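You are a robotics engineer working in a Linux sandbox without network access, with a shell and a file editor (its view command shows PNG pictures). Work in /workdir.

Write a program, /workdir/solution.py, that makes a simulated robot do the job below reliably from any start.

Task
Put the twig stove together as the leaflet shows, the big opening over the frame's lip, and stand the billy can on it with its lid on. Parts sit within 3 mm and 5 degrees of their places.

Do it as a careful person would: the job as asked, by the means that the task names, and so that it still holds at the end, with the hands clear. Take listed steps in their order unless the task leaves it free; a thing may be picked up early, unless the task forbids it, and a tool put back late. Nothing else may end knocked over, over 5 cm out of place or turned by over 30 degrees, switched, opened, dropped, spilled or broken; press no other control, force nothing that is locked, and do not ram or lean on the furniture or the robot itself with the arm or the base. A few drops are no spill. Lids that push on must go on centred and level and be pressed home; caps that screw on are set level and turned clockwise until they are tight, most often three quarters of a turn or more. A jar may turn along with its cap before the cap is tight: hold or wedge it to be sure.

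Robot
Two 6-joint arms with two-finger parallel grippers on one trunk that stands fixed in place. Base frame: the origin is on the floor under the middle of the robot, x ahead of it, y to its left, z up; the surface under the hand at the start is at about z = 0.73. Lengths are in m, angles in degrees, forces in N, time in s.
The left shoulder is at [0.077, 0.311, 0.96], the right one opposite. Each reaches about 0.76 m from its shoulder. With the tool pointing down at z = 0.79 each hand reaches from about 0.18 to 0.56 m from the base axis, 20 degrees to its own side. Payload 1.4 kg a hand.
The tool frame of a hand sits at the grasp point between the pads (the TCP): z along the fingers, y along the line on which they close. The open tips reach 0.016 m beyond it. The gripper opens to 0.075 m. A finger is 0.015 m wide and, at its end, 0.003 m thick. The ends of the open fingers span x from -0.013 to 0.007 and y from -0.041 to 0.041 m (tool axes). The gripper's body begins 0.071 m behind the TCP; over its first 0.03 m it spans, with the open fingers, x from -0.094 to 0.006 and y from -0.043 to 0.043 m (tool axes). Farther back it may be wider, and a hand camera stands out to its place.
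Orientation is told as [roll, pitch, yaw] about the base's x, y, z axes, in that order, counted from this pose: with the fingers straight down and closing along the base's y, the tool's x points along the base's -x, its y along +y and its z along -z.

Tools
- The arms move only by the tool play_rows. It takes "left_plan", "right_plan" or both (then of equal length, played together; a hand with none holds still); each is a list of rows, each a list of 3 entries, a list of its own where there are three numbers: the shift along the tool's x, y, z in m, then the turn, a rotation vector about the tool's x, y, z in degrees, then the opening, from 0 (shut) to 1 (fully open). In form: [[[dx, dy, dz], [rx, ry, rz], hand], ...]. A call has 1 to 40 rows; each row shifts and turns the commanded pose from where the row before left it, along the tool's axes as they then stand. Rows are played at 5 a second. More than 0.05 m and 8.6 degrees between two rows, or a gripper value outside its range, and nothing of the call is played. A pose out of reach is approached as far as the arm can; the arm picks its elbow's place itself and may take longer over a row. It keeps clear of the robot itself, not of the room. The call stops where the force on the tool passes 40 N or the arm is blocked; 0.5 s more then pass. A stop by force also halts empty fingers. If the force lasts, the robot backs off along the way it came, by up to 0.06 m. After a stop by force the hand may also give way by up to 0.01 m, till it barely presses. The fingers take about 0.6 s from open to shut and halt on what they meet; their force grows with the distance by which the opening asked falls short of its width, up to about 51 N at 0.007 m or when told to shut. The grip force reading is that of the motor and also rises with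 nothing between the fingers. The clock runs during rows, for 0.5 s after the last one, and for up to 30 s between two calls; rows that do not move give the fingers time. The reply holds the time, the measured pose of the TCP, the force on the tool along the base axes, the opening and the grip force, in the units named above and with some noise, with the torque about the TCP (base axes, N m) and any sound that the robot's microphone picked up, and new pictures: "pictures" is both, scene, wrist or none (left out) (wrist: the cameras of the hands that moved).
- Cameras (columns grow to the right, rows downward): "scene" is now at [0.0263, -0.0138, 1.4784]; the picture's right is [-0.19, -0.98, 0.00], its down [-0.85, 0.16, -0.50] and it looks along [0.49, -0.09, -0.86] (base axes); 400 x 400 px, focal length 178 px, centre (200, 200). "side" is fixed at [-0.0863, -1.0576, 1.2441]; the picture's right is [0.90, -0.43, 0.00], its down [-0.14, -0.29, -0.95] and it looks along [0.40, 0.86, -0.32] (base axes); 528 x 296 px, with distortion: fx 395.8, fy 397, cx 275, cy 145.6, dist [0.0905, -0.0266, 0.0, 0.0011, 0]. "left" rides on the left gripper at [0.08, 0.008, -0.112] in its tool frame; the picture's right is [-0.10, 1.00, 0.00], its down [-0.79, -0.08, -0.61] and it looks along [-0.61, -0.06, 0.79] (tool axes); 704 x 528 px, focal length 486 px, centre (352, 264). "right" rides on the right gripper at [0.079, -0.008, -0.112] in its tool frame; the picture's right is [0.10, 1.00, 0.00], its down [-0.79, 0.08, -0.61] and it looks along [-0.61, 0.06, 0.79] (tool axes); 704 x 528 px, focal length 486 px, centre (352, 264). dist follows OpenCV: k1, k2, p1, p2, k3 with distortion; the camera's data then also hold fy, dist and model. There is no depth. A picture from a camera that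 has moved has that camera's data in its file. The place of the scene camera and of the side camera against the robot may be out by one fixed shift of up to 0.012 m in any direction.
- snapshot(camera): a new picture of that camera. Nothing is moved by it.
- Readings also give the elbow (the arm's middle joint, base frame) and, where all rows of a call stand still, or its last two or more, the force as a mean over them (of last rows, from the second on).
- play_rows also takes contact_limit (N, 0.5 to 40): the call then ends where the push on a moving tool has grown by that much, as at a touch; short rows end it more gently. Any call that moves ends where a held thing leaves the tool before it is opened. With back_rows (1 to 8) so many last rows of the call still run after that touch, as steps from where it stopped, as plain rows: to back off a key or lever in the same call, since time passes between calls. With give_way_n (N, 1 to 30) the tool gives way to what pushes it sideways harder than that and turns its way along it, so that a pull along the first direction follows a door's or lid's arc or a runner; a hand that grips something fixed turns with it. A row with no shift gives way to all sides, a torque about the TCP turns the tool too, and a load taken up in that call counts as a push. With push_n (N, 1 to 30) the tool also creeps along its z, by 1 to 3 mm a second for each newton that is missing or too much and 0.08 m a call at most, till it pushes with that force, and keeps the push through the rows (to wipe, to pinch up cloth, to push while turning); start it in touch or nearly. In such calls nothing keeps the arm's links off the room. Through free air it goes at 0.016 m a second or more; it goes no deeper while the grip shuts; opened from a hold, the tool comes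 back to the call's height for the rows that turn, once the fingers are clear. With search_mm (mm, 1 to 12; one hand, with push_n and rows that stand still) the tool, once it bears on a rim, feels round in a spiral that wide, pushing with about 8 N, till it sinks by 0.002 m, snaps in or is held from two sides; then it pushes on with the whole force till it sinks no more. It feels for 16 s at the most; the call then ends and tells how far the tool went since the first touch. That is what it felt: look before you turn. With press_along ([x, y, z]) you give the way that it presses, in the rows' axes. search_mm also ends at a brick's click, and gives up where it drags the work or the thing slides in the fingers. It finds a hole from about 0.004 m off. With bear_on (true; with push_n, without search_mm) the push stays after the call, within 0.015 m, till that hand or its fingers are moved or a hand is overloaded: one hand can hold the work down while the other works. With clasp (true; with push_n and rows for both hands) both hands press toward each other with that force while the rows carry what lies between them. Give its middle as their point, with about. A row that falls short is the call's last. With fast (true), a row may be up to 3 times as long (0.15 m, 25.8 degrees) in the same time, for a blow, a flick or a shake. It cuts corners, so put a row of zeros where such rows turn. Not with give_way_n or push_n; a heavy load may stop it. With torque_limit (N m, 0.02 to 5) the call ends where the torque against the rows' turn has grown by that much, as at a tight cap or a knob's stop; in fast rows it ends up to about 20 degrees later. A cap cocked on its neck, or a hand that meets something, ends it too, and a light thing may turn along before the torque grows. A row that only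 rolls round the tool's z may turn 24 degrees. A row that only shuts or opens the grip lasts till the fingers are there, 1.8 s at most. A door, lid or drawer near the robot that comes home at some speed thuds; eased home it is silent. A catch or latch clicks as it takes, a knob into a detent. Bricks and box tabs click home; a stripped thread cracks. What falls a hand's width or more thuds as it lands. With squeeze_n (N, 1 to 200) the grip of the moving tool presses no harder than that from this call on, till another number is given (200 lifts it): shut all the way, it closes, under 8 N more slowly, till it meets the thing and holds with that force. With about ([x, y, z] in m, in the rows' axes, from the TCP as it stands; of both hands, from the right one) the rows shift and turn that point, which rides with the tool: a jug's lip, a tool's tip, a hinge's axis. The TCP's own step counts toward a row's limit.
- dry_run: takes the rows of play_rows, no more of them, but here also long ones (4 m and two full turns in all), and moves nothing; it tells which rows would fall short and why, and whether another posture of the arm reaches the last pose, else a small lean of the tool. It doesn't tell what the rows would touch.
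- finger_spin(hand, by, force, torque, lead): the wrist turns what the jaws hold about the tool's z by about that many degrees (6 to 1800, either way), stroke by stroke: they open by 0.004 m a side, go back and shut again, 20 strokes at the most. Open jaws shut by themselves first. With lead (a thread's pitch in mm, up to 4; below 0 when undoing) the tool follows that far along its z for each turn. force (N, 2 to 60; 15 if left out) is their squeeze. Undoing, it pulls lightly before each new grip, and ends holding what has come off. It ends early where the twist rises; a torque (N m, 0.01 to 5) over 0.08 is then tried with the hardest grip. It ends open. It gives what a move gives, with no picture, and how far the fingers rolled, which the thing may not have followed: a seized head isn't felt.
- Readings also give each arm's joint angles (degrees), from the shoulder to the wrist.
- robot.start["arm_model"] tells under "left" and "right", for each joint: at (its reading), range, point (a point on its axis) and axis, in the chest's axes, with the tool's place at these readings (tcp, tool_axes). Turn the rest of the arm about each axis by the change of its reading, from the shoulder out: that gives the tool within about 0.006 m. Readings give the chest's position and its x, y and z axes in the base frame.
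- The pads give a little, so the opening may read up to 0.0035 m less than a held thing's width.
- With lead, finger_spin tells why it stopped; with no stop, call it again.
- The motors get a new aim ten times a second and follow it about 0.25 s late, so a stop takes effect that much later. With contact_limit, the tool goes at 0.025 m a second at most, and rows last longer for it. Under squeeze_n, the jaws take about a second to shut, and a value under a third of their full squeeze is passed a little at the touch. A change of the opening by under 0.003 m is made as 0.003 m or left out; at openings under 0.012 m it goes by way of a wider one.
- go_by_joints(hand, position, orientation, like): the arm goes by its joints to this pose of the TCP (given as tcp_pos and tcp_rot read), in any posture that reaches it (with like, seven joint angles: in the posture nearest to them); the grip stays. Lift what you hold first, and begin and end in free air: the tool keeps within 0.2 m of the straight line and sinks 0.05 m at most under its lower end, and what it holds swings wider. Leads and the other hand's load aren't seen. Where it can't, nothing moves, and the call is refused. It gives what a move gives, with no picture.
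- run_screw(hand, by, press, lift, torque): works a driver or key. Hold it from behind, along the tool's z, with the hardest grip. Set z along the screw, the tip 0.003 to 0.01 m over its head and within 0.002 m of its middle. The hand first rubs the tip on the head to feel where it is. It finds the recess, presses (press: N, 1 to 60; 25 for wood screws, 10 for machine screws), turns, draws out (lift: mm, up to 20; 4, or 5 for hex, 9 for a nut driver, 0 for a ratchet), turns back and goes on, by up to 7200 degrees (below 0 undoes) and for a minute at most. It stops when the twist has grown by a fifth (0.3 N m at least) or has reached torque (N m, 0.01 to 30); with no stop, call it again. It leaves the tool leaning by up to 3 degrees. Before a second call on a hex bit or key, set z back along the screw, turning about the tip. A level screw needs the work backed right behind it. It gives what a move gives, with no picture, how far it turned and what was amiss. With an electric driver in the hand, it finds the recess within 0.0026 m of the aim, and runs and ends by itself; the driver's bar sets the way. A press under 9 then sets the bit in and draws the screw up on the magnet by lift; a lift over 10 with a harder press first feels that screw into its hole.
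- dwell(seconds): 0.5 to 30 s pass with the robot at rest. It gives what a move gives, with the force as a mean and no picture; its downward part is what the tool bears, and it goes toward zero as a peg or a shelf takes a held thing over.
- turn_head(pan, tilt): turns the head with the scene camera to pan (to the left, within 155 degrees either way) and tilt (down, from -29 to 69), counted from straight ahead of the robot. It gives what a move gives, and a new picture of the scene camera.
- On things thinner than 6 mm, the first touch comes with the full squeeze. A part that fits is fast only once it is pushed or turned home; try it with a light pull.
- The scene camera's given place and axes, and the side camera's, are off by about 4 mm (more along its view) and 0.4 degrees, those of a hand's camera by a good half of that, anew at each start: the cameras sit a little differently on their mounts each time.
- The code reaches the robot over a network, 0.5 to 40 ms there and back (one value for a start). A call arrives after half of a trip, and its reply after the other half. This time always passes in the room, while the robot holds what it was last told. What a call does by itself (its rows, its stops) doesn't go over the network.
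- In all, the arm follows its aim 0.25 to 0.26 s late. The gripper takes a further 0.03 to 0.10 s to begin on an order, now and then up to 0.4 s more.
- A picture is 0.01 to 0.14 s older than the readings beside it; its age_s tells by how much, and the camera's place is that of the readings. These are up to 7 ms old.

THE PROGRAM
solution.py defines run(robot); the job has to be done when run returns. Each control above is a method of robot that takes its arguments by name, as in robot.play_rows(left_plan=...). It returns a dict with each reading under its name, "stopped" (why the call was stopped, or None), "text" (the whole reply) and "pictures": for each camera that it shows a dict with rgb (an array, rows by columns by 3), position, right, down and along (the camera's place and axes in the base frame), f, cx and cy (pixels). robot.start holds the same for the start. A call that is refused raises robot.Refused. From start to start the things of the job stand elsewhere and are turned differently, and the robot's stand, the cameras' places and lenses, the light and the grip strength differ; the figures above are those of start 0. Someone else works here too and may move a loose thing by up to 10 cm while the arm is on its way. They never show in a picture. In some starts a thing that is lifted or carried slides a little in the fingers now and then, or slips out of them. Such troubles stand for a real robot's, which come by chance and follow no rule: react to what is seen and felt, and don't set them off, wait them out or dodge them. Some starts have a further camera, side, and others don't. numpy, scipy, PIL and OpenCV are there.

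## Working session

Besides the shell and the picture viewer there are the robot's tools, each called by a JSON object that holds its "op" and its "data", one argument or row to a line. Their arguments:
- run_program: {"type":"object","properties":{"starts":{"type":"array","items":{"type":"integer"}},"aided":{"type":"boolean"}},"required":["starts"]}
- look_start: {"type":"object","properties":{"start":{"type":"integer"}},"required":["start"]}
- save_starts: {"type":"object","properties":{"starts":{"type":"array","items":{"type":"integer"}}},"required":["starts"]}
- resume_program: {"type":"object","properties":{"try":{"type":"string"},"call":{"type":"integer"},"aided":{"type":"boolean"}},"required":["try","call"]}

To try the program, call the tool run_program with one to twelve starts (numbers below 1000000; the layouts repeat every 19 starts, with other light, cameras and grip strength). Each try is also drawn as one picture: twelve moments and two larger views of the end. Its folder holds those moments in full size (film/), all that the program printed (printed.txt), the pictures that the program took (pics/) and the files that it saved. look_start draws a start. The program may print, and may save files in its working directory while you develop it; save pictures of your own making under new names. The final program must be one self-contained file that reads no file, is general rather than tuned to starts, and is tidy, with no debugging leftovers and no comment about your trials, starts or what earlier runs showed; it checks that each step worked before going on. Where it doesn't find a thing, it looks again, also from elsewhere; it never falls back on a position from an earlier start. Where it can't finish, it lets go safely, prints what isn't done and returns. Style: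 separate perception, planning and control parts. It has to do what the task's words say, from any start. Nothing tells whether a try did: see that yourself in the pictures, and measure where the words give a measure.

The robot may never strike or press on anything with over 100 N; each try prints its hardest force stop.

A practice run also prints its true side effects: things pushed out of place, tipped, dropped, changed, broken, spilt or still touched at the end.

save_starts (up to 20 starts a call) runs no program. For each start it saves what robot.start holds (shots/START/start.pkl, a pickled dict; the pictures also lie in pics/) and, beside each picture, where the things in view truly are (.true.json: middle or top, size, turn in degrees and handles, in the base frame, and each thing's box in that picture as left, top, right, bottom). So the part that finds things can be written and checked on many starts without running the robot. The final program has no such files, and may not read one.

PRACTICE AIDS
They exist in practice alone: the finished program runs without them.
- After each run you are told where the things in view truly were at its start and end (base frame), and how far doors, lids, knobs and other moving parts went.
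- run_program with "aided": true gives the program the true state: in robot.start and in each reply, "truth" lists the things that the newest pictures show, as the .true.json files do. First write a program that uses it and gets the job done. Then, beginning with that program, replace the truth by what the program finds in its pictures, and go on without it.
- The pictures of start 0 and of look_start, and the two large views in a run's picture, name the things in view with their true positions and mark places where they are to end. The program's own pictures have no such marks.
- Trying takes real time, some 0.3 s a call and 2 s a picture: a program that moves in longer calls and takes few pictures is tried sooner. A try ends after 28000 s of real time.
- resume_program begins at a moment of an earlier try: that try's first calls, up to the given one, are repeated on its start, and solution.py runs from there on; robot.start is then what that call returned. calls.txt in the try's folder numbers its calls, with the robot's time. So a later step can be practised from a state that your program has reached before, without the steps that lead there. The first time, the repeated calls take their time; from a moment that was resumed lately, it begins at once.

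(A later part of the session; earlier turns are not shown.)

```bash
cd /workdir; cat src/04_vision.py src/05_survey.py; cat src/06_world.py | head -150
```

```text
# ======================================================================================================
# Perception: fitting edge models to one picture
# ======================================================================================================

Edges = namedtuple('Edges', 'points pixels normals slopes')
Fit = namedtuple('Fit', 'pose information pull share count merit')      # share of its points that meet an edge
NO_FIT = Fit(None, None, None, 0.0, 0, -np.inf)

ORIENTATIONS = 8
EDGE_NOISE, MODEL_ERROR = 0.65, 0.2 * MM             # in pixels, and on the thing
NEAREST = 0.06
INDEPENDENT_POINTS = 40
CHANCE_HITS = 0.3


def camera_pose(picture):
    u, _, v = np.linalg.svd(np.array([picture['right'], picture['down'], picture['along']]).T)
    return pose(u @ v, picture['position'])


def project(picture, points):
    """Pixels of points that are given in the camera's axes."""
    depth = np.maximum(points[..., 2:], 0.01)
    return points[..., :2] / depth * picture['f'] + (picture['cx'] - 0.5, picture['cy'] - 0.5)


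def free_view(picture, mount, opening):
    """The part of a hand camera's picture that its own gripper leaves free."""
    free = np.ones(picture['rgb'].shape[:2], np.uint8)
    finger = np.array([(8, -1, 17), (-9, -1, 17), (8, 4, 17), (-9, 4, 17), (9, 13, -40), (9, 25, -66),
                       (9, -1, -66), (-60, -1, -66), (-60, 25, -66)]) * MM + (0, opening * FULL_OPENING / 2, 0)
    body = np.array(list(itertools.product((-90, 9), (-48, 48), (-66, -110)))) * MM
    for part in (finger, finger * (1, -1, 1), body):
        corners = project(picture, apply(inverse(mount), part))
        cv2.fillConvexPoly(free, cv2.convexHull(corners.astype(np.int32)), 0)
    return cv2.erode(free, np.ones((13, 13), np.uint8), borderValue=0) > 0


def visible_edges(picture, free, place, members, blocked):
    """The edge points that a camera sees of a rigid group.

    place is the group's pose in the camera's axes, members are (shape, pose in the group), and blocked
    tells for points in the camera's axes whether something else hides them.
    """
    eye = inverse(place)[:3, 3]
    outlines = [shape.outline(apply(inverse(at), eye)) for shape, at in members]
    points = np.vstack([apply(at, p) for (p, _), (_, at) in zip(outlines, members)])
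    directions = np.vstack([d @ at[:3, :3].T for (_, d), (_, at) in zip(outlines, members)])
    seen = apply(place, points)
    pixels = project(picture, seen)
    tangents = project(picture, apply(place, points + directions * MM)) - pixels
    lengths = np.linalg.norm(tangents, axis=1) + 1e-9
    keep = ((seen[:, 2] > NEAREST) & (lengths * seen[:, 2] > 0.25 * MM * picture['f'])
            & (pixels > 0).all(1) & (pixels < free.shape[::-1]).all(1))
    keep[keep] = free[pixels[keep, 1].astype(int), pixels[keep, 0].astype(int)]
    for shape, at in members:
        keep[keep] = ~shape.hides(apply(inverse(at), eye), apply(inverse(at), points[keep]))
    keep[keep] = ~blocked(seen[keep])
    normals = tangents[keep, ::-1] * (-1, 1) / lengths[keep, None]
    seen = seen[keep]
    across = np.column_stack([normals, -(normals * seen[:, :2]).sum(1) / seen[:, 2]]) * picture['f'] / seen[:, 2:]
    across = across @ place[:3, :3]
    slopes = np.hstack([across, np.cross(points[keep], across)])
    return Edges(points[keep], pixels[keep], normals, slopes)


def edge_information(slopes, weights):
    """Weights of edge points as measurements; neighbours share their errors, so they count for less."""
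    variances = EDGE_NOISE ** 2 + ((MODEL_ERROR * slopes[:, :3]) ** 2).sum(1)
    weights = weights * min(1, INDEPENDENT_POINTS / (weights.sum() + 1e-9)) / variances
    return slopes.T @ (slopes * weights[:, None]), weights


class Photo:
    """A hand camera's picture, prepared for finding edge models in it."""

    def __init__(self, picture, free):
        self.picture, self.free = picture, free
        image = picture['rgb'].astype(np.float32)
        self.image = cv2.GaussianBlur(np.log(image + 0.35 * np.median(image)), (0, 0), 0.7)
        self.random = np.random.default_rng(0)
        self.levels = self._edge_maps()

    def _edge_maps(self):
        """How edge-like each pixel is for each orientation, at four degrees of blur."""
        gx, gy = (cv2.Sobel(self.image, cv2.CV_32F, *order, scale=1 / 8) for order in ((1, 0), (0, 1)))
        xx, xy, yy = (cv2.blur(cv2.transform(g, np.full((1, 3), 1 / 3)), (3, 3)) for g in (gx * gx, gx * gy, gy * gy))
        angles = np.arange(ORIENTATIONS) * np.pi / ORIENTATIONS
        across = [np.sqrt(np.maximum(c * c * xx + 2 * c * s * xy + s * s * yy, 0))
                  for c, s in zip(np.cos(angles).tolist(), np.sin(angles).tolist())]
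        pyramids = []
        for k in range(ORIENTATIONS):
            strength = np.maximum(across[k] - across[k - ORIENTATIONS // 2], 0) * self.free
            pyramid = [strength / (strength + 0.03)]
            for _ in range(3):
                pyramid.append(cv2.pyrDown(pyramid[-1]))
            pyramids.append([np.pad(cv2.GaussianBlur(m, (0, 0), 0.7) - 0.7 * cv2.GaussianBlur(m, (0, 0), 3), 1)
                             for m in pyramid])
        return [np.array(maps) for maps in zip(*pyramids)]

    def _scores(self, edges, places, level):
        maps = self.levels[level]
        bins = np.round(np.arctan2(edges.normals[:, 1], edges.normals[:, 0]) / np.pi * ORIENTATIONS).astype(int)
        pixels = project(self.picture, apply(places.astype(np.float32), edges.points.astype(np.float32)))
        cells = np.clip(pixels / 2 ** level + 1.5, 0, np.array(maps.shape[:0:-1]) - 1).astype(int)
        return maps[bins % ORIENTATIONS, cells[..., 1], cells[..., 0]].mean(1)

    def _draw(self, covariance, count):
        return self.random.normal(size=(count, 6)) @ np.linalg.cholesky(covariance).T

    def _search(self, edges, place, covariance, modes):
        """Poses near place at which the edges fit well, with their scores: a coarse to fine random search."""
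        total = len(edges.points)
        edges = Edges(*(column[::max(1, total // 130)] for column in edges))
        metric = edges.slopes.T @ edges.slopes / len(edges.points)
        prior = np.linalg.inv(covariance)
        start = int(np.clip(np.log2(np.sqrt(np.trace(metric @ covariance)) / 2.5), 0, 2))
        volume = np.sqrt(np.linalg.det(np.eye(6) + covariance @ metric / 4 ** start))
        motions = self._draw(covariance, int(np.clip(30 * volume, 300, 6000)))
        motions = motions[np.argsort(-self._scores(edges, place @ twist(motions), start))]
        found = []
        while len(motions) and len(found) < modes:
            best, apart = motions[:1], motions - motions[0]
            motions = motions[((apart @ metric) * apart).sum(1) > 4 ** (start + 1)]
            for level in (start, start, max(start - 1, 0), max(start - 1, 0), 0):
                steps = self._draw(np.linalg.inv(metric / 4 ** level / 0.7 + prior), 160)
                trials = np.vstack([best, best[np.arange(160) % len(best)] + steps])
                scores = self._scores(edges, place @ twist(trials), level) - 0.002 * ((trials @ prior) * trials).sum(1)
                best = trials[np.argsort(-scores)[:8]]
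            found.append((scores.max() * np.sqrt(total), place @ twist(best[0])))
        return found

    def _nearest_edges(self, edges, blur):
        """For each edge point the offset to the picture's nearest edge, and that edge's weight."""
        span = np.arange(-int(2.5 * blur) - 1.5, int(2.5 * blur) + 1.6, 0.5)
        profile = 0
        for along in range(-2, 3):
            centres = edges.pixels + along * edges.normals[:, ::-1] * (-1, 1)
            grid = (centres[:, None] + span[:, None] * edges.normals[:, None]).astype(np.float32)
            profile = profile + cv2.remap(self.image, grid, None, cv2.INTER_LINEAR, borderMode=cv2.BORDER_REPLICATE)
        slope = np.sqrt((((profile[:, 2:] - profile[:, :-2]) / 5) ** 2).mean(2))
        before, middle, after, span = slope[:, :-2], slope[:, 1:-1], slope[:, 2:], span[2:-2]
        merit = np.minimum(middle, 0.08) * (middle >= before) * (middle > after) * np.exp(-0.5 * (span / blur) ** 2)
        peak = np.arange(len(merit)), merit.argmax(1)
        vertex = 0.25 * (before - after)[peak] / ((before - 2 * middle + after)[peak] - 1e-9)
        weights = np.clip((middle[peak] - 0.007) / 0.025, 0, 1) * (merit[peak] > 0)
        return span[peak[1]] + np.clip(vertex, -0.5, 0.5), weights

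    def _refine(self, edges_at, place, expected, covariance):
        prior = np.linalg.inv(covariance)
        for blur in (2.0, 1.4, 1.0, 1.0):
            edges = edges_at(place)
            if len(edges.points) < 12:
                return NO_FIT
            offsets, strengths = self._nearest_edges(edges, blur)
            motion, back = np.zeros(6), motion_between(place, expected)
            for _ in range(4):
                misses = offsets - edges.slopes @ motion
                information, weights = edge_information(edges.slopes, strengths / (1 + (misses / (0.5 * blur)) ** 2))
                motion = np.linalg.solve(information + prior, edges.slopes.T @ (weights * offsets) + prior @ back)
            place = place @ twist(motion)
        misses = offsets - edges.slopes @ motion
        hits = strengths * (abs(misses) < 1)
        merit = (hits - CHANCE_HITS).sum() - back @ prior @ back
        return Fit(place, information, edges.slopes.T @ (weights * misses), hits.mean(), len(hits), merit)

    def match(self, members, guesses, covariance, blocked):
        """The best fit of a rigid group near any of the guessed poses (camera's axes)."""
        def edges_at(place):
            return visible_edges(self.picture, self.free, place, members, blocked)

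        found = []
        for guess in guesses:
            edges = edges_at(guess)
            if len(edges.points) >= 12:
                modes = 6 if len(guesses) == 1 else 2
                found += [(*mode, guess) for mode in self._search(edges, guess, covariance, modes)]
        found.sort(key=lambda mode: -mode[0])
        fits = [self._refine(edges_at, place, guess, covariance) for _, place, guess in found[:2 + len(guesses) // 3]]
        return max(fits, key=lambda fit: fit.merit, default=NO_FIT)



# ======================================================================================================
# Perception: likely places of a thing in the head camera's picture
# ======================================================================================================

Tint = namedtuple('Tint', 'mean scatter')            # log brightness, red over green, green over blue
Blob = namedtuple('Blob', 'tint height radius')

BENCH_TINT = Tint((0, 0, 0), (0.13, 0.017, 0.022))
IRON = Tint((-0.42, -0.01, -0.04), (0.13, 0.017, 0.025))
RUST = Tint((-0.29, 0.04, -0.03), (0.14, 0.02, 0.025))
TAN = Tint((-0.21, 0.08, 0.17), (0.2, 0.03, 0.06))
GREEN = Tint((-0.35, -0.16, 0.16), (0.22, 0.07, 0.07))

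CELL = 5 * MM
BENCH_GRID = np.stack(np.meshgrid(np.arange(0.2, 0.8, CELL), np.arange(-0.56, 0.56, CELL), indexing='ij'), -1)


def bench_colours(picture, height):
    """For each cell of the bench the colour that shows at that height over it, against the bench's own."""
    points = np.dstack([BENCH_GRID, np.full(BENCH_GRID.shape[:2], BENCH_Z + height)])
    pixels = project(picture, apply(inverse(camera_pose(picture)), points)).astype(np.float32)
    image = cv2.remap(picture['rgb'].astype(np.float32), pixels, None, cv2.INTER_LINEAR)
    red, green, blue = np.moveaxis(np.log(cv2.GaussianBlur(image, (0, 0), 1) + 8), -1, 0)
    colours = np.dstack([(red + green + blue) / 3, red - green, green - blue])
    return colours - np.median(colours[(abs(BENCH_GRID - (0.48, 0)) < (0.17, 0.35)).all(-1)], 0)


def likeness(colours, tint):
    return np.exp(-0.5 * (((colours - tint.mean) / tint.scatter) ** 2).sum(-1))


def free_to_the_left(picture, outline):
    """The y up to which the bench is bare to the left of the things that have these outline points."""
    eye = np.array(picture['position'])
    shadow = eye + (outline - eye) * (BENCH_Z - eye[2]) / (outline[:, 2:] - eye[2])
    x, y = np.moveaxis(BENCH_GRID, -1, 0)
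    strip = (y > shadow[:, 1].max() + 20 * MM) & (abs(x - 0.51) < 0.14)
    coloured = np.linalg.norm(bench_colours(picture, 0)[..., 1:], axis=-1) > 0.08
    taken = (coloured & strip).sum(0) >= 3
    return y[0, taken.argmax() if taken.any() else -1] - 10 * MM


def likely_place(picture, blob, tints, taken):
    """The bench point at which a blob of these tints stands out most; taken are (point, radius) to skip."""
    colours = bench_colours(picture, blob.height)
    own = np.max([likeness(colours, tint) for tint in tints], 0)
    share = own / (own + likeness(colours, BENCH_TINT) + 0.03)
    distance = np.hypot(*np.mgrid[-30:31, -30:31]) * CELL
    disc, ring = distance < blob.radius, abs(distance - 1.5 * blob.radius - 10 * MM) < 10 * MM
    score = cv2.filter2D(share, -1, disc / disc.sum() - ring / ring.sum())
    for point, radius in taken:
        score[np.linalg.norm(BENCH_GRID - point, axis=-1) < radius] = -1
    return BENCH_GRID[np.unravel_index(score.argmax(), score.shape)]


# ======================================================================================================
# Perception: one Kalman filter over the places of the things and the errors of the arms
# ======================================================================================================

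SEEN_WELL, SEEN = 0.62, 0.48                         # share of a model's edge points that meet an edge
FEWEST_POINTS = 35
SURPRISE = 22
FIT_FLOOR, GROUP_FLOOR = spread(0.15, 0.1), spread(1.0, 0.7)
RANGE_ERROR = 0.0025                                 # of a fit, along the line of sight
SEARCH_FLOOR = spread(0.8, 0.6)
PINCHED_FLAT, PINCHED_ROUND = spread((1.5, 0.4, 1.5), (0.6, 1.5, 0.6)), spread((2.5, 1, 2.5), 3.5)
UNKNOWN_PLACE = spread((16, 16, 0.5), (0.15, 0.15, 8))


def on_bench_spread(millimetres, degrees):
    return spread((millimetres, millimetres, 0.01), (0.01, 0.01, degrees))


def nearest_turn(part, place):
    """Of the poses in which a part looks as it does at place, the nearest to its own."""
    period = 360 / part.shape.symmetry if part.shape.symmetry else 1e-6
    return place @ turn('z', period * round(yaw_of(inverse(place) @ part.pose) / period))


def seat_error(part, base, seat):
    return motion_between(nearest_turn(part, base.pose @ seat), part.pose)


class Body:
    """Something rigid whose pose is estimated against its parent (None: the base frame)."""

    def __init__(self, parent, local, covariance):
        self.parent, self.local, self.prior = parent, local, covariance

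    @property
    def pose(self):
        return self.local if self.parent is None else self.parent.pose @ self.local

    def slopes(self):
        return adjoint(self.pose)

    def correct(self, change):
        self.local = self.local @ twist(change)


class Thing(Body):
    """A part of the kit or a holder. It is lost until a hand camera has found it."""

    def __init__(self, name, shape, blob, holder=None, slot=None):
        super().__init__(holder, np.eye(4) if slot is None else slot, spread((1.5, 0.6, 0.5), (1.5, 0.4, 0.5)))
        self.name, self.shape, self.blob, self.lost = name, shape, blob, holder is None
        self.holder, self.home = holder, slot            # where it is kept: on a holder, or (None) on the bench

    @property
    def root(self):
        return self.parent.root if isinstance(self.parent, Thing) else self

    @property
    def on_bench(self):
        return self.parent is None

    @property
    def in_hand(self):
        return not self.on_bench and self.root is self

    def about_pads(self, covariance):
        """A held thing's covariance from one that is given about the pads, in the tool's axes."""
        carry = adjoint(inverse(self.local) @ shift(z=PAD_MIDDLE))
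        return carry @ covariance @ carry.T

    @property
    def slip(self):
        """How far the thing may have shifted when it is not where it is expected."""
        if self.in_hand:
            return self.about_pads(spread((5, 1, 5), (5, 8, 5) if self.shape.rounds else (2, 8, 2)))
        return on_bench_spread(7, 5) if self.on_bench else spread(2.5, 2.5)


class Arm:
    """An arm's readings and how they err: each joint has an offset, sags under weight and has play."""
    OFFSET, SAG, PLAY = slice(0, 6), slice(6, 12), slice(12, 18)
    PLAY_SPREAD = np.array([0.11, 0.14, 0.08, 0.15, 0.1, 0.06]) * DEG
    parent = None

    def __init__(self, side, tool, picture):
        self.side, self.read, self.opening, self.lens = side, backward(side, tool)[0], 1.0, picture
        self.errors = np.r_[np.zeros(6), np.array([0, 0.7, 1.5, 4.5, 4.5, 0]) * DEG, np.zeros(6)]
        self.prior = np.diag(np.r_[np.array([1, 1.3, 1.3, 2.2, 1.6, 2.2, 0, 0.7, 2, 1.5, 2, 0]) * DEG,
                                   self.PLAY_SPREAD] ** 2)
        self.mount = inverse(tool) @ camera_pose(picture)
        self.tool = Body(self, np.eye(4), spread(2, 0.05))
        self.camera = Body(self.tool, self.mount, spread((1.7, 1.7, 2.5), 0.2))
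        self.correct(0)

    def error_at(self, joints):
        errors = self.errors
        return errors[self.OFFSET] + errors[self.SAG] * gravity_levers(self.side, joints) + errors[self.PLAY]

    def solve(self, tools):
        """True joint angles for true poses of the tool, and their slack."""
        return backward(self.side, tools @ inverse(self.tool.local), self.errors[self.OFFSET])

    def slopes(self):
        columns = jacobian(self.side, self.joints)
        return np.hstack([columns, columns * gravity_levers(self.side, self.joints), columns])

    def correct(self, change):
        self.errors = self.errors + change
        self.joints = self.read + self.error_at(self.read + self.errors[self.OFFSET])
        self.pose = forward(self.side, self.joints).tool


class World:
    """The estimates of all bodies with their joint covariance."""

    def __init__(self, arms, things):
        self.arms, self.things = arms, things
        bodies = [body for arm in arms for body in (arm, arm.tool, arm.camera)] + things
        ends = np.cumsum([len(body.prior) for body in bodies])
        self.index = {body: slice(end - len(body.prior), end) for body, end in zip(bodies, ends)}
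        self.covariance = np.zeros((ends[-1], ends[-1]))
        for body in bodies:
            self.loosen(body, body.prior)

    def other(self, arm):
        return self.arms[arm is self.arms[0]]

    def family(self, thing):
        """A thing and all that it carries."""
        return [thing] + [member for child in self.things if child.parent is thing for member in self.family(child)]

    def held(self, arm):
        return next((thing for thing in self.things if thing.parent is arm.tool), None)

    def members(self, things):
        return [(thing.shape, inverse(things[0].pose) @ thing.pose) for thing in things]

    def scene(self):
        """The poses of the things that are neither lost nor in a hand."""
        return {thing: thing.pose for thing in self.things if thing.root.on_bench and not thing.root.lost}

    def load(self, arm):
        """Balls, in the tool's axes, that stand for what an arm holds."""
        held = self.held(arm)
        points = [apply(held.local @ at, shape.skeleton) for shape, at in self.members(self.family(held))] if held else []
        return np.pad(np.vstack(points + [np.zeros((0, 3))]), ((0, 0), (0, 1)), constant_values=2 * MM)

    def _slopes(self, body, against):
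```

```bash
cd /workdir; sed -n 150,320p src/06_world.py; cat dev/hook.py; cat build.sh; cat dev/s.sh; cat dev/ed.py
```

```text
    def _slopes(self, body, against):
        """How a body's small motion against another, in its own axes, depends on the state."""
        result = np.zeros((6, len(self.covariance)))
        for link, sign in ((body, 1), (against, -1)):
            while link is not None:
                result[:, self.index[link]] += sign * link.slopes()
                link = link.parent
        return adjoint(inverse(body.pose)) @ result

    def doubt(self, body, against):
        slopes = self._slopes(body, against)
        return slopes @ self.covariance @ slopes.T

    def loosen(self, body, covariance):
        self.covariance[self.index[body], self.index[body]] += covariance

    def put(self, thing, parent, local, covariance):
        """Starts a thing's estimate afresh."""
        thing.parent, thing.local = parent, local
        self.covariance[self.index[thing]] = self.covariance[:, self.index[thing]] = 0
        self.loosen(thing, covariance)

    def attach(self, thing, parent, covariance):
        """From now on a thing goes with this parent; covariance tells how far it may shift as that begins."""
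        change = np.eye(len(self.covariance))
        change[self.index[thing]] = self._slopes(thing, parent)
        thing.local, thing.parent = thing.pose if parent is None else inverse(parent.pose) @ thing.pose, parent
        self.covariance = change @ self.covariance @ change.T
        self.loosen(thing, covariance)

    def take_reading(self, arm, tool):
        """Follows an arm to a new reading; the farther a joint has turned, the less is known of its play."""
        read = backward(arm.side, tool)[0]
        travel, arm.read = abs(read - arm.read), read
        kept = np.r_[np.ones(12), np.exp(-travel / (20 * DEG))]
        self.covariance[self.index[arm]] *= kept[:, None]
        self.covariance[:, self.index[arm]] *= kept
        self.loosen(arm, np.diag(np.r_[np.zeros(12), arm.PLAY_SPREAD ** 2 * (1 - np.exp(-travel / (2 * DEG)))]))
        arm.correct(arm.errors * (kept - 1))

    def pinch(self, arm, part, grip):
        """From now on a part goes with a hand, whose pads have centred it and turned it flat to them."""
        in_plane = motion_between(grip, inverse(part.pose) @ arm.tool.pose) * (1, 0, 1, 0, 1, 0)
        part.parent, part.local = arm.tool, inverse(grip @ twist(in_plane))
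        self.put(part, arm.tool, part.local, part.about_pads(PINCHED_ROUND if part.shape.rounds else PINCHED_FLAT))

    def _weighing(self, slopes, information, floor):
        return np.linalg.inv(np.eye(6) + information @ (slopes @ self.covariance @ slopes.T + floor))

    def _update(self, slopes, information, evidence, floor):
        gain = self.covariance @ slopes.T
        weighed = gain @ self._weighing(slopes, information, floor)
        self.covariance = self.covariance - weighed @ information @ gain.T
        self.covariance = (self.covariance + self.covariance.T) / 2
        for body, index in self.index.items():
            body.correct(weighed[index] @ evidence)

    def absorb(self, arm, thing, fit, floor):
        """Takes in a fit. If it is a surprise, the thing is taken to have slipped."""
        evidence = fit.information @ motion_between(inverse(arm.camera.pose) @ thing.pose, fit.pose) + fit.pull
        off = np.linalg.solve(fit.information + np.linalg.inv(spread(30, 20)), evidence)
        ray = RANGE_ERROR * np.r_[inverse(fit.pose)[:3, 3], 0, 0, 0]
        slopes, floor = self._slopes(thing, arm.camera), floor + np.outer(ray, ray)
        if off @ self._weighing(slopes, fit.information, floor) @ fit.information @ off > SURPRISE:
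            self.loosen(thing, thing.slip)
        self._update(slopes, fit.information, evidence, floor)

    def bed(self, part, base, seat, play):
        """Takes in that a part lies in its seat within play, if that agrees with what was seen; tells if so."""
        off = motion_between(part.pose, nearest_turn(part, base.pose @ seat))
        slopes, information = self._slopes(part, base), np.linalg.inv(play)
        agrees = off @ self._weighing(slopes, information, 0) @ information @ off < SURPRISE
        if agrees:
            self._update(slopes, information, information @ off, 0)
        return agrees

    def screen(self, arm, camera, apart):
        """A test of which points (axes of that camera pose) the other arm or things not in apart hide."""
        other = self.other(arm)
        centres, radii = arm_balls(other.side, other.joints, other.opening)
        centres = apply(inverse(camera), centres)
        solids = [(thing.shape, inverse(thing.pose) @ camera) for thing in self.things
                  if thing not in apart and not thing.root.lost]

        def blocked(points):
            along = np.clip(points @ centres.T / (points ** 2).sum(1, keepdims=True), 0, 1)
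            hidden = (np.linalg.norm(along[..., None] * points[:, None] - centres, axis=2) < radii + MM).any(1)
            for shape, place in solids:
                hidden |= shape.hides(place[:3, 3], apply(place, points))
            return hidden

        return blocked

    def shown(self, arm, camera, group, members=None):
        """The edges of a group, or of members in its stead, that a hand camera would see from a pose."""
        return visible_edges(arm.lens, free_view(arm.lens, arm.mount, arm.opening), inverse(camera) @ group[0].pose,
                             members or self.members(group), self.screen(arm, camera, group))


class Sighting:
    """One picture of a hand camera, compared with the world and taken into it."""

    def __init__(self, world, arm, picture):
        self.world, self.arm = world, arm
        world.take_reading(arm, camera_pose(picture) @ inverse(arm.mount))
        self.photo = Photo(picture, free_view(picture, arm.mount, arm.opening))

    def _in_camera(self, thing):
        return inverse(self.arm.camera.pose) @ thing.pose

    def follow(self, group):
        """The evidence that a rigid group is near its expected place: above 0 for it, below 0 against it."""
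        thing, world, photo = group[0], self.world, self.photo
        members, expected = world.members(group), self._in_camera(thing)
        count = len(world.shown(self.arm, self.arm.camera.pose, group).points)
        if count < FEWEST_POINTS:
            return 0.0
        blocked = world.screen(self.arm, self.arm.camera.pose, group)
        near = 3 * world.doubt(thing, self.arm.camera) + SEARCH_FLOOR
        fit, edge_on = photo.match(members, [expected], near, blocked), thing.shape.edge_on(inverse(expected)[:3, 3])
        if fit.share < SEEN_WELL and not edge_on:
            wide = photo.match(members, [expected], near + thing.slip, blocked)
            if wide.share > SEEN_WELL and wide.count > 2 * FEWEST_POINTS and wide.merit > 1.3 * fit.merit + 5:
                fit = wide
        if fit.share < SEEN:
            return (fit.share - SEEN_WELL) * count * (count > 2 * FEWEST_POINTS)
        if not edge_on and fit.count >= FEWEST_POINTS:
            world.absorb(self.arm, thing, fit, FIT_FLOOR if len(group) == 1 else GROUP_FLOOR)
        return 1.0 if edge_on else (fit.share - CHANCE_HITS) * fit.count

    def check(self, focus):
        """Follows all groups in view, then the things in focus one by one. Tells the evidence for each."""
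        evidence = {}
        for root in dict.fromkeys(thing.root for thing in focus + self.world.things if not thing.root.lost):
            group = self.world.family(root)
            evidence[root] = self.follow(group)
            if len(group) > 1 and evidence[root]:
                for thing in group:
                    if (thing in focus or evidence[root] < 0) and (thing is root or evidence[root] > 0):
                        evidence[thing] = max(self.follow([thing]), evidence.get(thing, -np.inf))
        return evidence

    def search(self, thing):
        """Looks for a lost thing on the bench near its guessed place, at any turn; tells if it is there."""
        world, shape, group = self.world, thing.shape, self.world.family(thing)
        count = 24 // shape.symmetry if shape.symmetry else 1
        guesses = [self._in_camera(thing) @ turn('z', 15 * k) for k in range(count)]
        fit = self.photo.match(world.members(group), guesses, world.doubt(thing, self.arm.camera) + SEARCH_FLOOR,
                               world.screen(self.arm, self.arm.camera.pose, group))
        if fit.share < (SEEN + SEEN_WELL) / 2 or fit.count < 2 * FEWEST_POINTS:
            return False
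        world.put(thing, None, upright(self.arm.camera.pose @ fit.pose), UNKNOWN_PLACE)
        world.absorb(self.arm, thing, fit, GROUP_FLOOR)
        return True

    def mark_turn(self, thing):
        """By how many degrees a thing's lip or handle shows turned from where it is expected, or None."""
        mark, place = thing.shape.mark, self._in_camera(thing)
        blocked = self.world.screen(self.arm, self.arm.camera.pose, self.world.family(thing))

        def hidden(points):
            return blocked(points) | mark.rest.hides(inverse(place)[:3, 3], apply(inverse(place), points))

        guesses = [place @ turn('z', 360 * k / mark.turns) for k in range(mark.turns)]
        play = spread(0.8, (0.4, 0.4, 0.3 * mark.turns))
        fit = self.photo.match([(mark.shape, np.eye(4))], guesses, play, hidden)
        return yaw_of(inverse(place) @ fit.pose) if fit.share > SEEN and fit.merit > 6 else None


# ---- development hook (not part of the final program) ----
import pickle, time, traceback
np.set_printoptions(suppress=True, precision=1, linewidth=200)
LOG = []; T0 = time.time(); DEPTH = [0]; TRUTH = [None]; MOVES = []; NPIC = [0]
def say(*a): print('%4.0f' % (time.time() - T0), ' ' * DEPTH[0], *a, flush=True)
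def show(x):
    if isinstance(x, Thing): return x.name
    if isinstance(x, Arm): return x.side
    if isinstance(x, Stroke): return f'{x.thing.name} by {x.arm.side}/{x.handle.name} m{x.merit:.0f} d{(x.goal - x.thing.pose)[:2, 3] / MM} r{yaw_of(inverse(x.thing.pose) @ x.goal):.0f} lift {x.lift}'
    if isinstance(x, float): return '%.1f' % (x * 1000)
    if isinstance(x, np.ndarray) and x.shape == (4, 4): return 'tilt%.0f' % (180 - tilt_of(x)) if x[2, 2] < 0 else 'at%s' % (x[:3, 3] / MM).round()
    return ''
def traced(cls, name, after=None):
    f = getattr(cls, name)
    def g(self, *a, **k):
        say(name, *[show(x) for x in a]); DEPTH[0] += 1
        try:
            r = f(self, *a, **k)
            if after: after(self, r, *a)
            return r
        finally: DEPTH[0] -= 1
    setattr(cls, name, g)
def true_err(part, base, seat):
    names = {'frame': 'stove frame', 'grate': 'fire grate', 'lid': 'billy lid'}; off = {'frame': (0, -18, 50), 'billy can': (20.5, 0, 34), 'grate': (0, 0, 18.8), 'lid': (0, 0, 15), 'pot bar': (0, 0, 9)}
    def tp(t):
        c = [x for x in TRUTH[0] or [] if x['name'] == names.get(t.name, t.name)]
        if not c: return None
        x = min(c, key=lambda x: np.linalg.norm(x['centre'] - apply(t.pose, np.array(off.get(t.name, (0, 0, 50))) * MM)))
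        return shift(*x['centre']) @ turn('z', x['yaw']) @ shift(*(-MM * np.array(off.get(t.name, (0, 0, 50))))), x['tilt']
    p, b = tp(part), tp(base)
    if p is None or b is None: return ''
    l = inverse(b[0] @ seat) @ p[0]; return f'TRUE {l[:3, 3] / MM} yaw {(yaw_of(l) + 90) % 180 - 90:.0f} tilt {p[1]}'
def err(self, r, arm, part, base, seat, *a):
    e = seat_error(part, base, seat); say('= err', e[:3] / MM, e[3:] / DEG, true_err(part, base, seat))
traced(Scout, 'find'); traced(Pilot, 'hover'); traced(Scout, 'relocate'); traced(Builder, 'put_back'); traced(Builder, 'leave')
traced(Builder, 'inspect', lambda s, r: [err(s, r, None, p, s.kit.step_of(p).base, q) for p, q in list(s.seats.items())])
_b = World.bed
def b(self, part, base, seat, play):
    r = _b(self, part, base, seat, play); say('bed', r, seat_error(part, base, seat)[:3] / MM); return r
World.bed = b
_sf = Drive.set_fingers
def sf(self, o):
    _sf(self, o)
    if not o: say('width %.1f' % (self.width / MM))
Drive.set_fingers = sf
for n in ('pick', 'shift_thing', 'grasp'): traced(Fitter, n)
traced(Fitter, 'place', lambda s, r, arm, part, step, seat: err(s, r, arm, part, step.base, seat))
for n in ('align', 'lower'): traced(Fitter, n, err)
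_si = Sighting.__init__
def si(self, world, arm, picture):
    _si(self, world, arm, picture); NPIC[0] += 1
    self.rec = dict(n=NPIC[0], side=arm.side, openings=[a.opening for a in world.arms], pic={**picture, 'rgb': cv2.imencode('.jpg', picture['rgb'], [1, 93])[1]}, opening=arm.opening, mount=arm.mount, fits=[], truth=TRUTH[0], t=time.time() - T0); LOG.append(self.rec); keep(self)
def keep(self):
    w = self.world
    self.rec.update(cam=self.arm.camera.pose, poses=[(t.name, t.pose, t.root.lost) for t in w.things], joints=[a.joints for a in w.arms], errors=[a.errors for a in w.arms], tools=[a.tool.pose for a in w.arms])
Sighting.__init__ = si
_m = Photo.match; LAST = []
def m(self, members, guesses, cov, blocked):
    r = _m(self, members, guesses, cov, blocked); LAST.append(r); return r
Photo.match = m
def spied(name):
    f = getattr(Sighting, name)
    def g(self, x):
        LAST.clear(); t = x[0] if isinstance(x, list) else x; was = self._in_camera(t); r = f(self, x); keep(self)
        if LAST:
            d = motion_between(was, self._in_camera(t))
            self.rec['fits'].append(f"{t.name.split()[-1]}{'*' if isinstance(x, list) and len(x) > 1 else ''}:" + '/'.join('%.2f' % q.share for q in LAST) + f"n{LAST[0].count}" + (f' d{np.linalg.norm(d[:3]) / MM:.1f},{np.linalg.norm(d[3:]) / DEG:.1f}' if name != 'mark_turn' and r > 0 else f' ({r and round(float(r), 1)})'))
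            if name != 'follow': say('#%d' % self.rec['n'], self.arm.side[0], name, self.rec['fits'][-1])
        return r
    setattr(Sighting, name, g)
for n in ('follow', 'search', 'mark_turn'): spied(n)
_c = Sighting.check
def c(self, focus):
    r = _c(self, focus); say('#%d' % self.rec['n'], self.arm.side[0], ' | '.join(self.rec['fits'])); return r
Sighting.check = c
_s = Drive.settle
def s(self, goal, body, tol, tries=7):
    n = len(MOVES); r = _s(self, goal, body, tol, tries)
    if len(MOVES) > n: say('settle', len(MOVES) - n, 'moves -> %.1f' % (r / MM))
    return r
Drive.settle = s
_d = Drive.descend
def d(self, seat, body, low, stride, stall=None):
    out = []; g = self.glide
    def gl(goal, b, touching=False): g(goal, b, touching); out.append('%.1f,%.1f/%.0f' % (*((inverse(seat) @ b.pose)[:2, 3] / MM), (b.pose[2, 3] - goal[2, 3]) / MM))
    self.glide = gl
    try: _d(self, seat, body, low, stride, stall)
    finally: del self.glide; say('descend to %.0f:' % (low / MM), *out)
Drive.descend = d
_f = Drive.follow
def f(self, path, pace, touching=False):
    b = dict(side=self.arm.side, q0=self.arm.read, c0=backward(self.arm.side, self.command)[0], aim=path[-1] - self.arm.error_at(path[-1]), n=len(path), touching=touching, lag=self.lag, held=bool(self.world.held(self.arm)))
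    _f(self, path, pace, touching); MOVES.append(dict(b, q1=self.arm.read, c1=backward(self.arm.side, self.command)[0], pic=NPIC[0], reply=REPLY[0]))
Drive.follow = f
REPLY = [None]
class Spy:
    def __init__(self, robot): self.r = robot; self.start = robot.start; self.Refused = robot.Refused
    def __getattr__(self, n):
        def g(**k):
            r = getattr(self.r, n)(**k)
            if r.get('truth'):
                old = {x['name']: x['centre'] for x in TRUTH[0] or []}; TRUTH[0] = r['truth']
                for x in r['truth']:
                    if x['name'] in ('stove frame', 'plate holder', 'bar rest') and x['name'] in old and np.linalg.norm(np.subtract(old[x['name']], x['centre'])) > .0025: say('TRUE move of', x['name'], np.subtract(x['centre'], old[x['name']]) / MM, x['yaw'])
            if n == 'play_rows': REPLY[0] = {a: b for a, b in r.items() if a not in ('pictures', 'truth', 'text')}
            if n == 'turn_head': LOG.append(dict(head=r['pictures']['scene']))
            if r.get('stopped'): say('TEXT', r['text'][:600].replace('\n', ' / '))
            if r.get('stopped') or 'sound' in r.get('text', '') or 'heard' in r.get('text', ''): say('!!', r.get('stopped'), [l for l in r['text'].split('\n') if 'sound' in l or 'heard' in l])
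            return r
        return g
_run = run
def run(robot):
    try: _run(Spy(robot))
    except Exception: say(traceback.format_exc())
    finally: say('end'); pickle.dump((LOG, MOVES), open('log.pkl', 'wb'))

_adv = Builder.advance
def adv(self):
    try: _adv(self)
    finally: pickle.dump((LOG, MOVES), open('log.pkl', 'wb'))
Builder.advance = adv
#!/bin/sh
cd /workdir; cat src/0*.py > solution.py; [ "$1" = final ] || cat dev/hook.py >> solution.py; python3 -c "import ast;ast.parse(open('solution.py').read())"
#!/bin/sh
# short log
grep -E "^Try|^Not|^Could|^The|!!|TRUE move|^ *[0-9]+  (pick|place|shift_thing|relocate|put_back|inspect|leave|find|end)|^ *[0-9]+   = err|Traceback|Error|width" /workdir/runs/$1/printed.txt | cut -c1-${2:-150} | awk '/= err/{l=$0;next} {if(l)print l; l=""; print}'
def sub(f,a,b):
    f='/workdir/'+f
    import glob
    f=glob.glob(f+'*')[0] if not f.endswith('.py') else f
    s=open(f).read(); assert s.count(a)==1,(f,a,s.count(a)); open(f,'w').write(s.replace(a,b))
def between(f,a,b,new):
    import glob
    f='/workdir/'+f
    f=glob.glob(f+'*')[0] if not f.endswith('.py') else f
    s=open(f).read(); assert s.count(a)==1,(f,a,s.count(a)); i=s.index(a); j=s.index(b,i+1) if b else len(s); open(f,'w').write(s[:i]+new+s[j:])
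```

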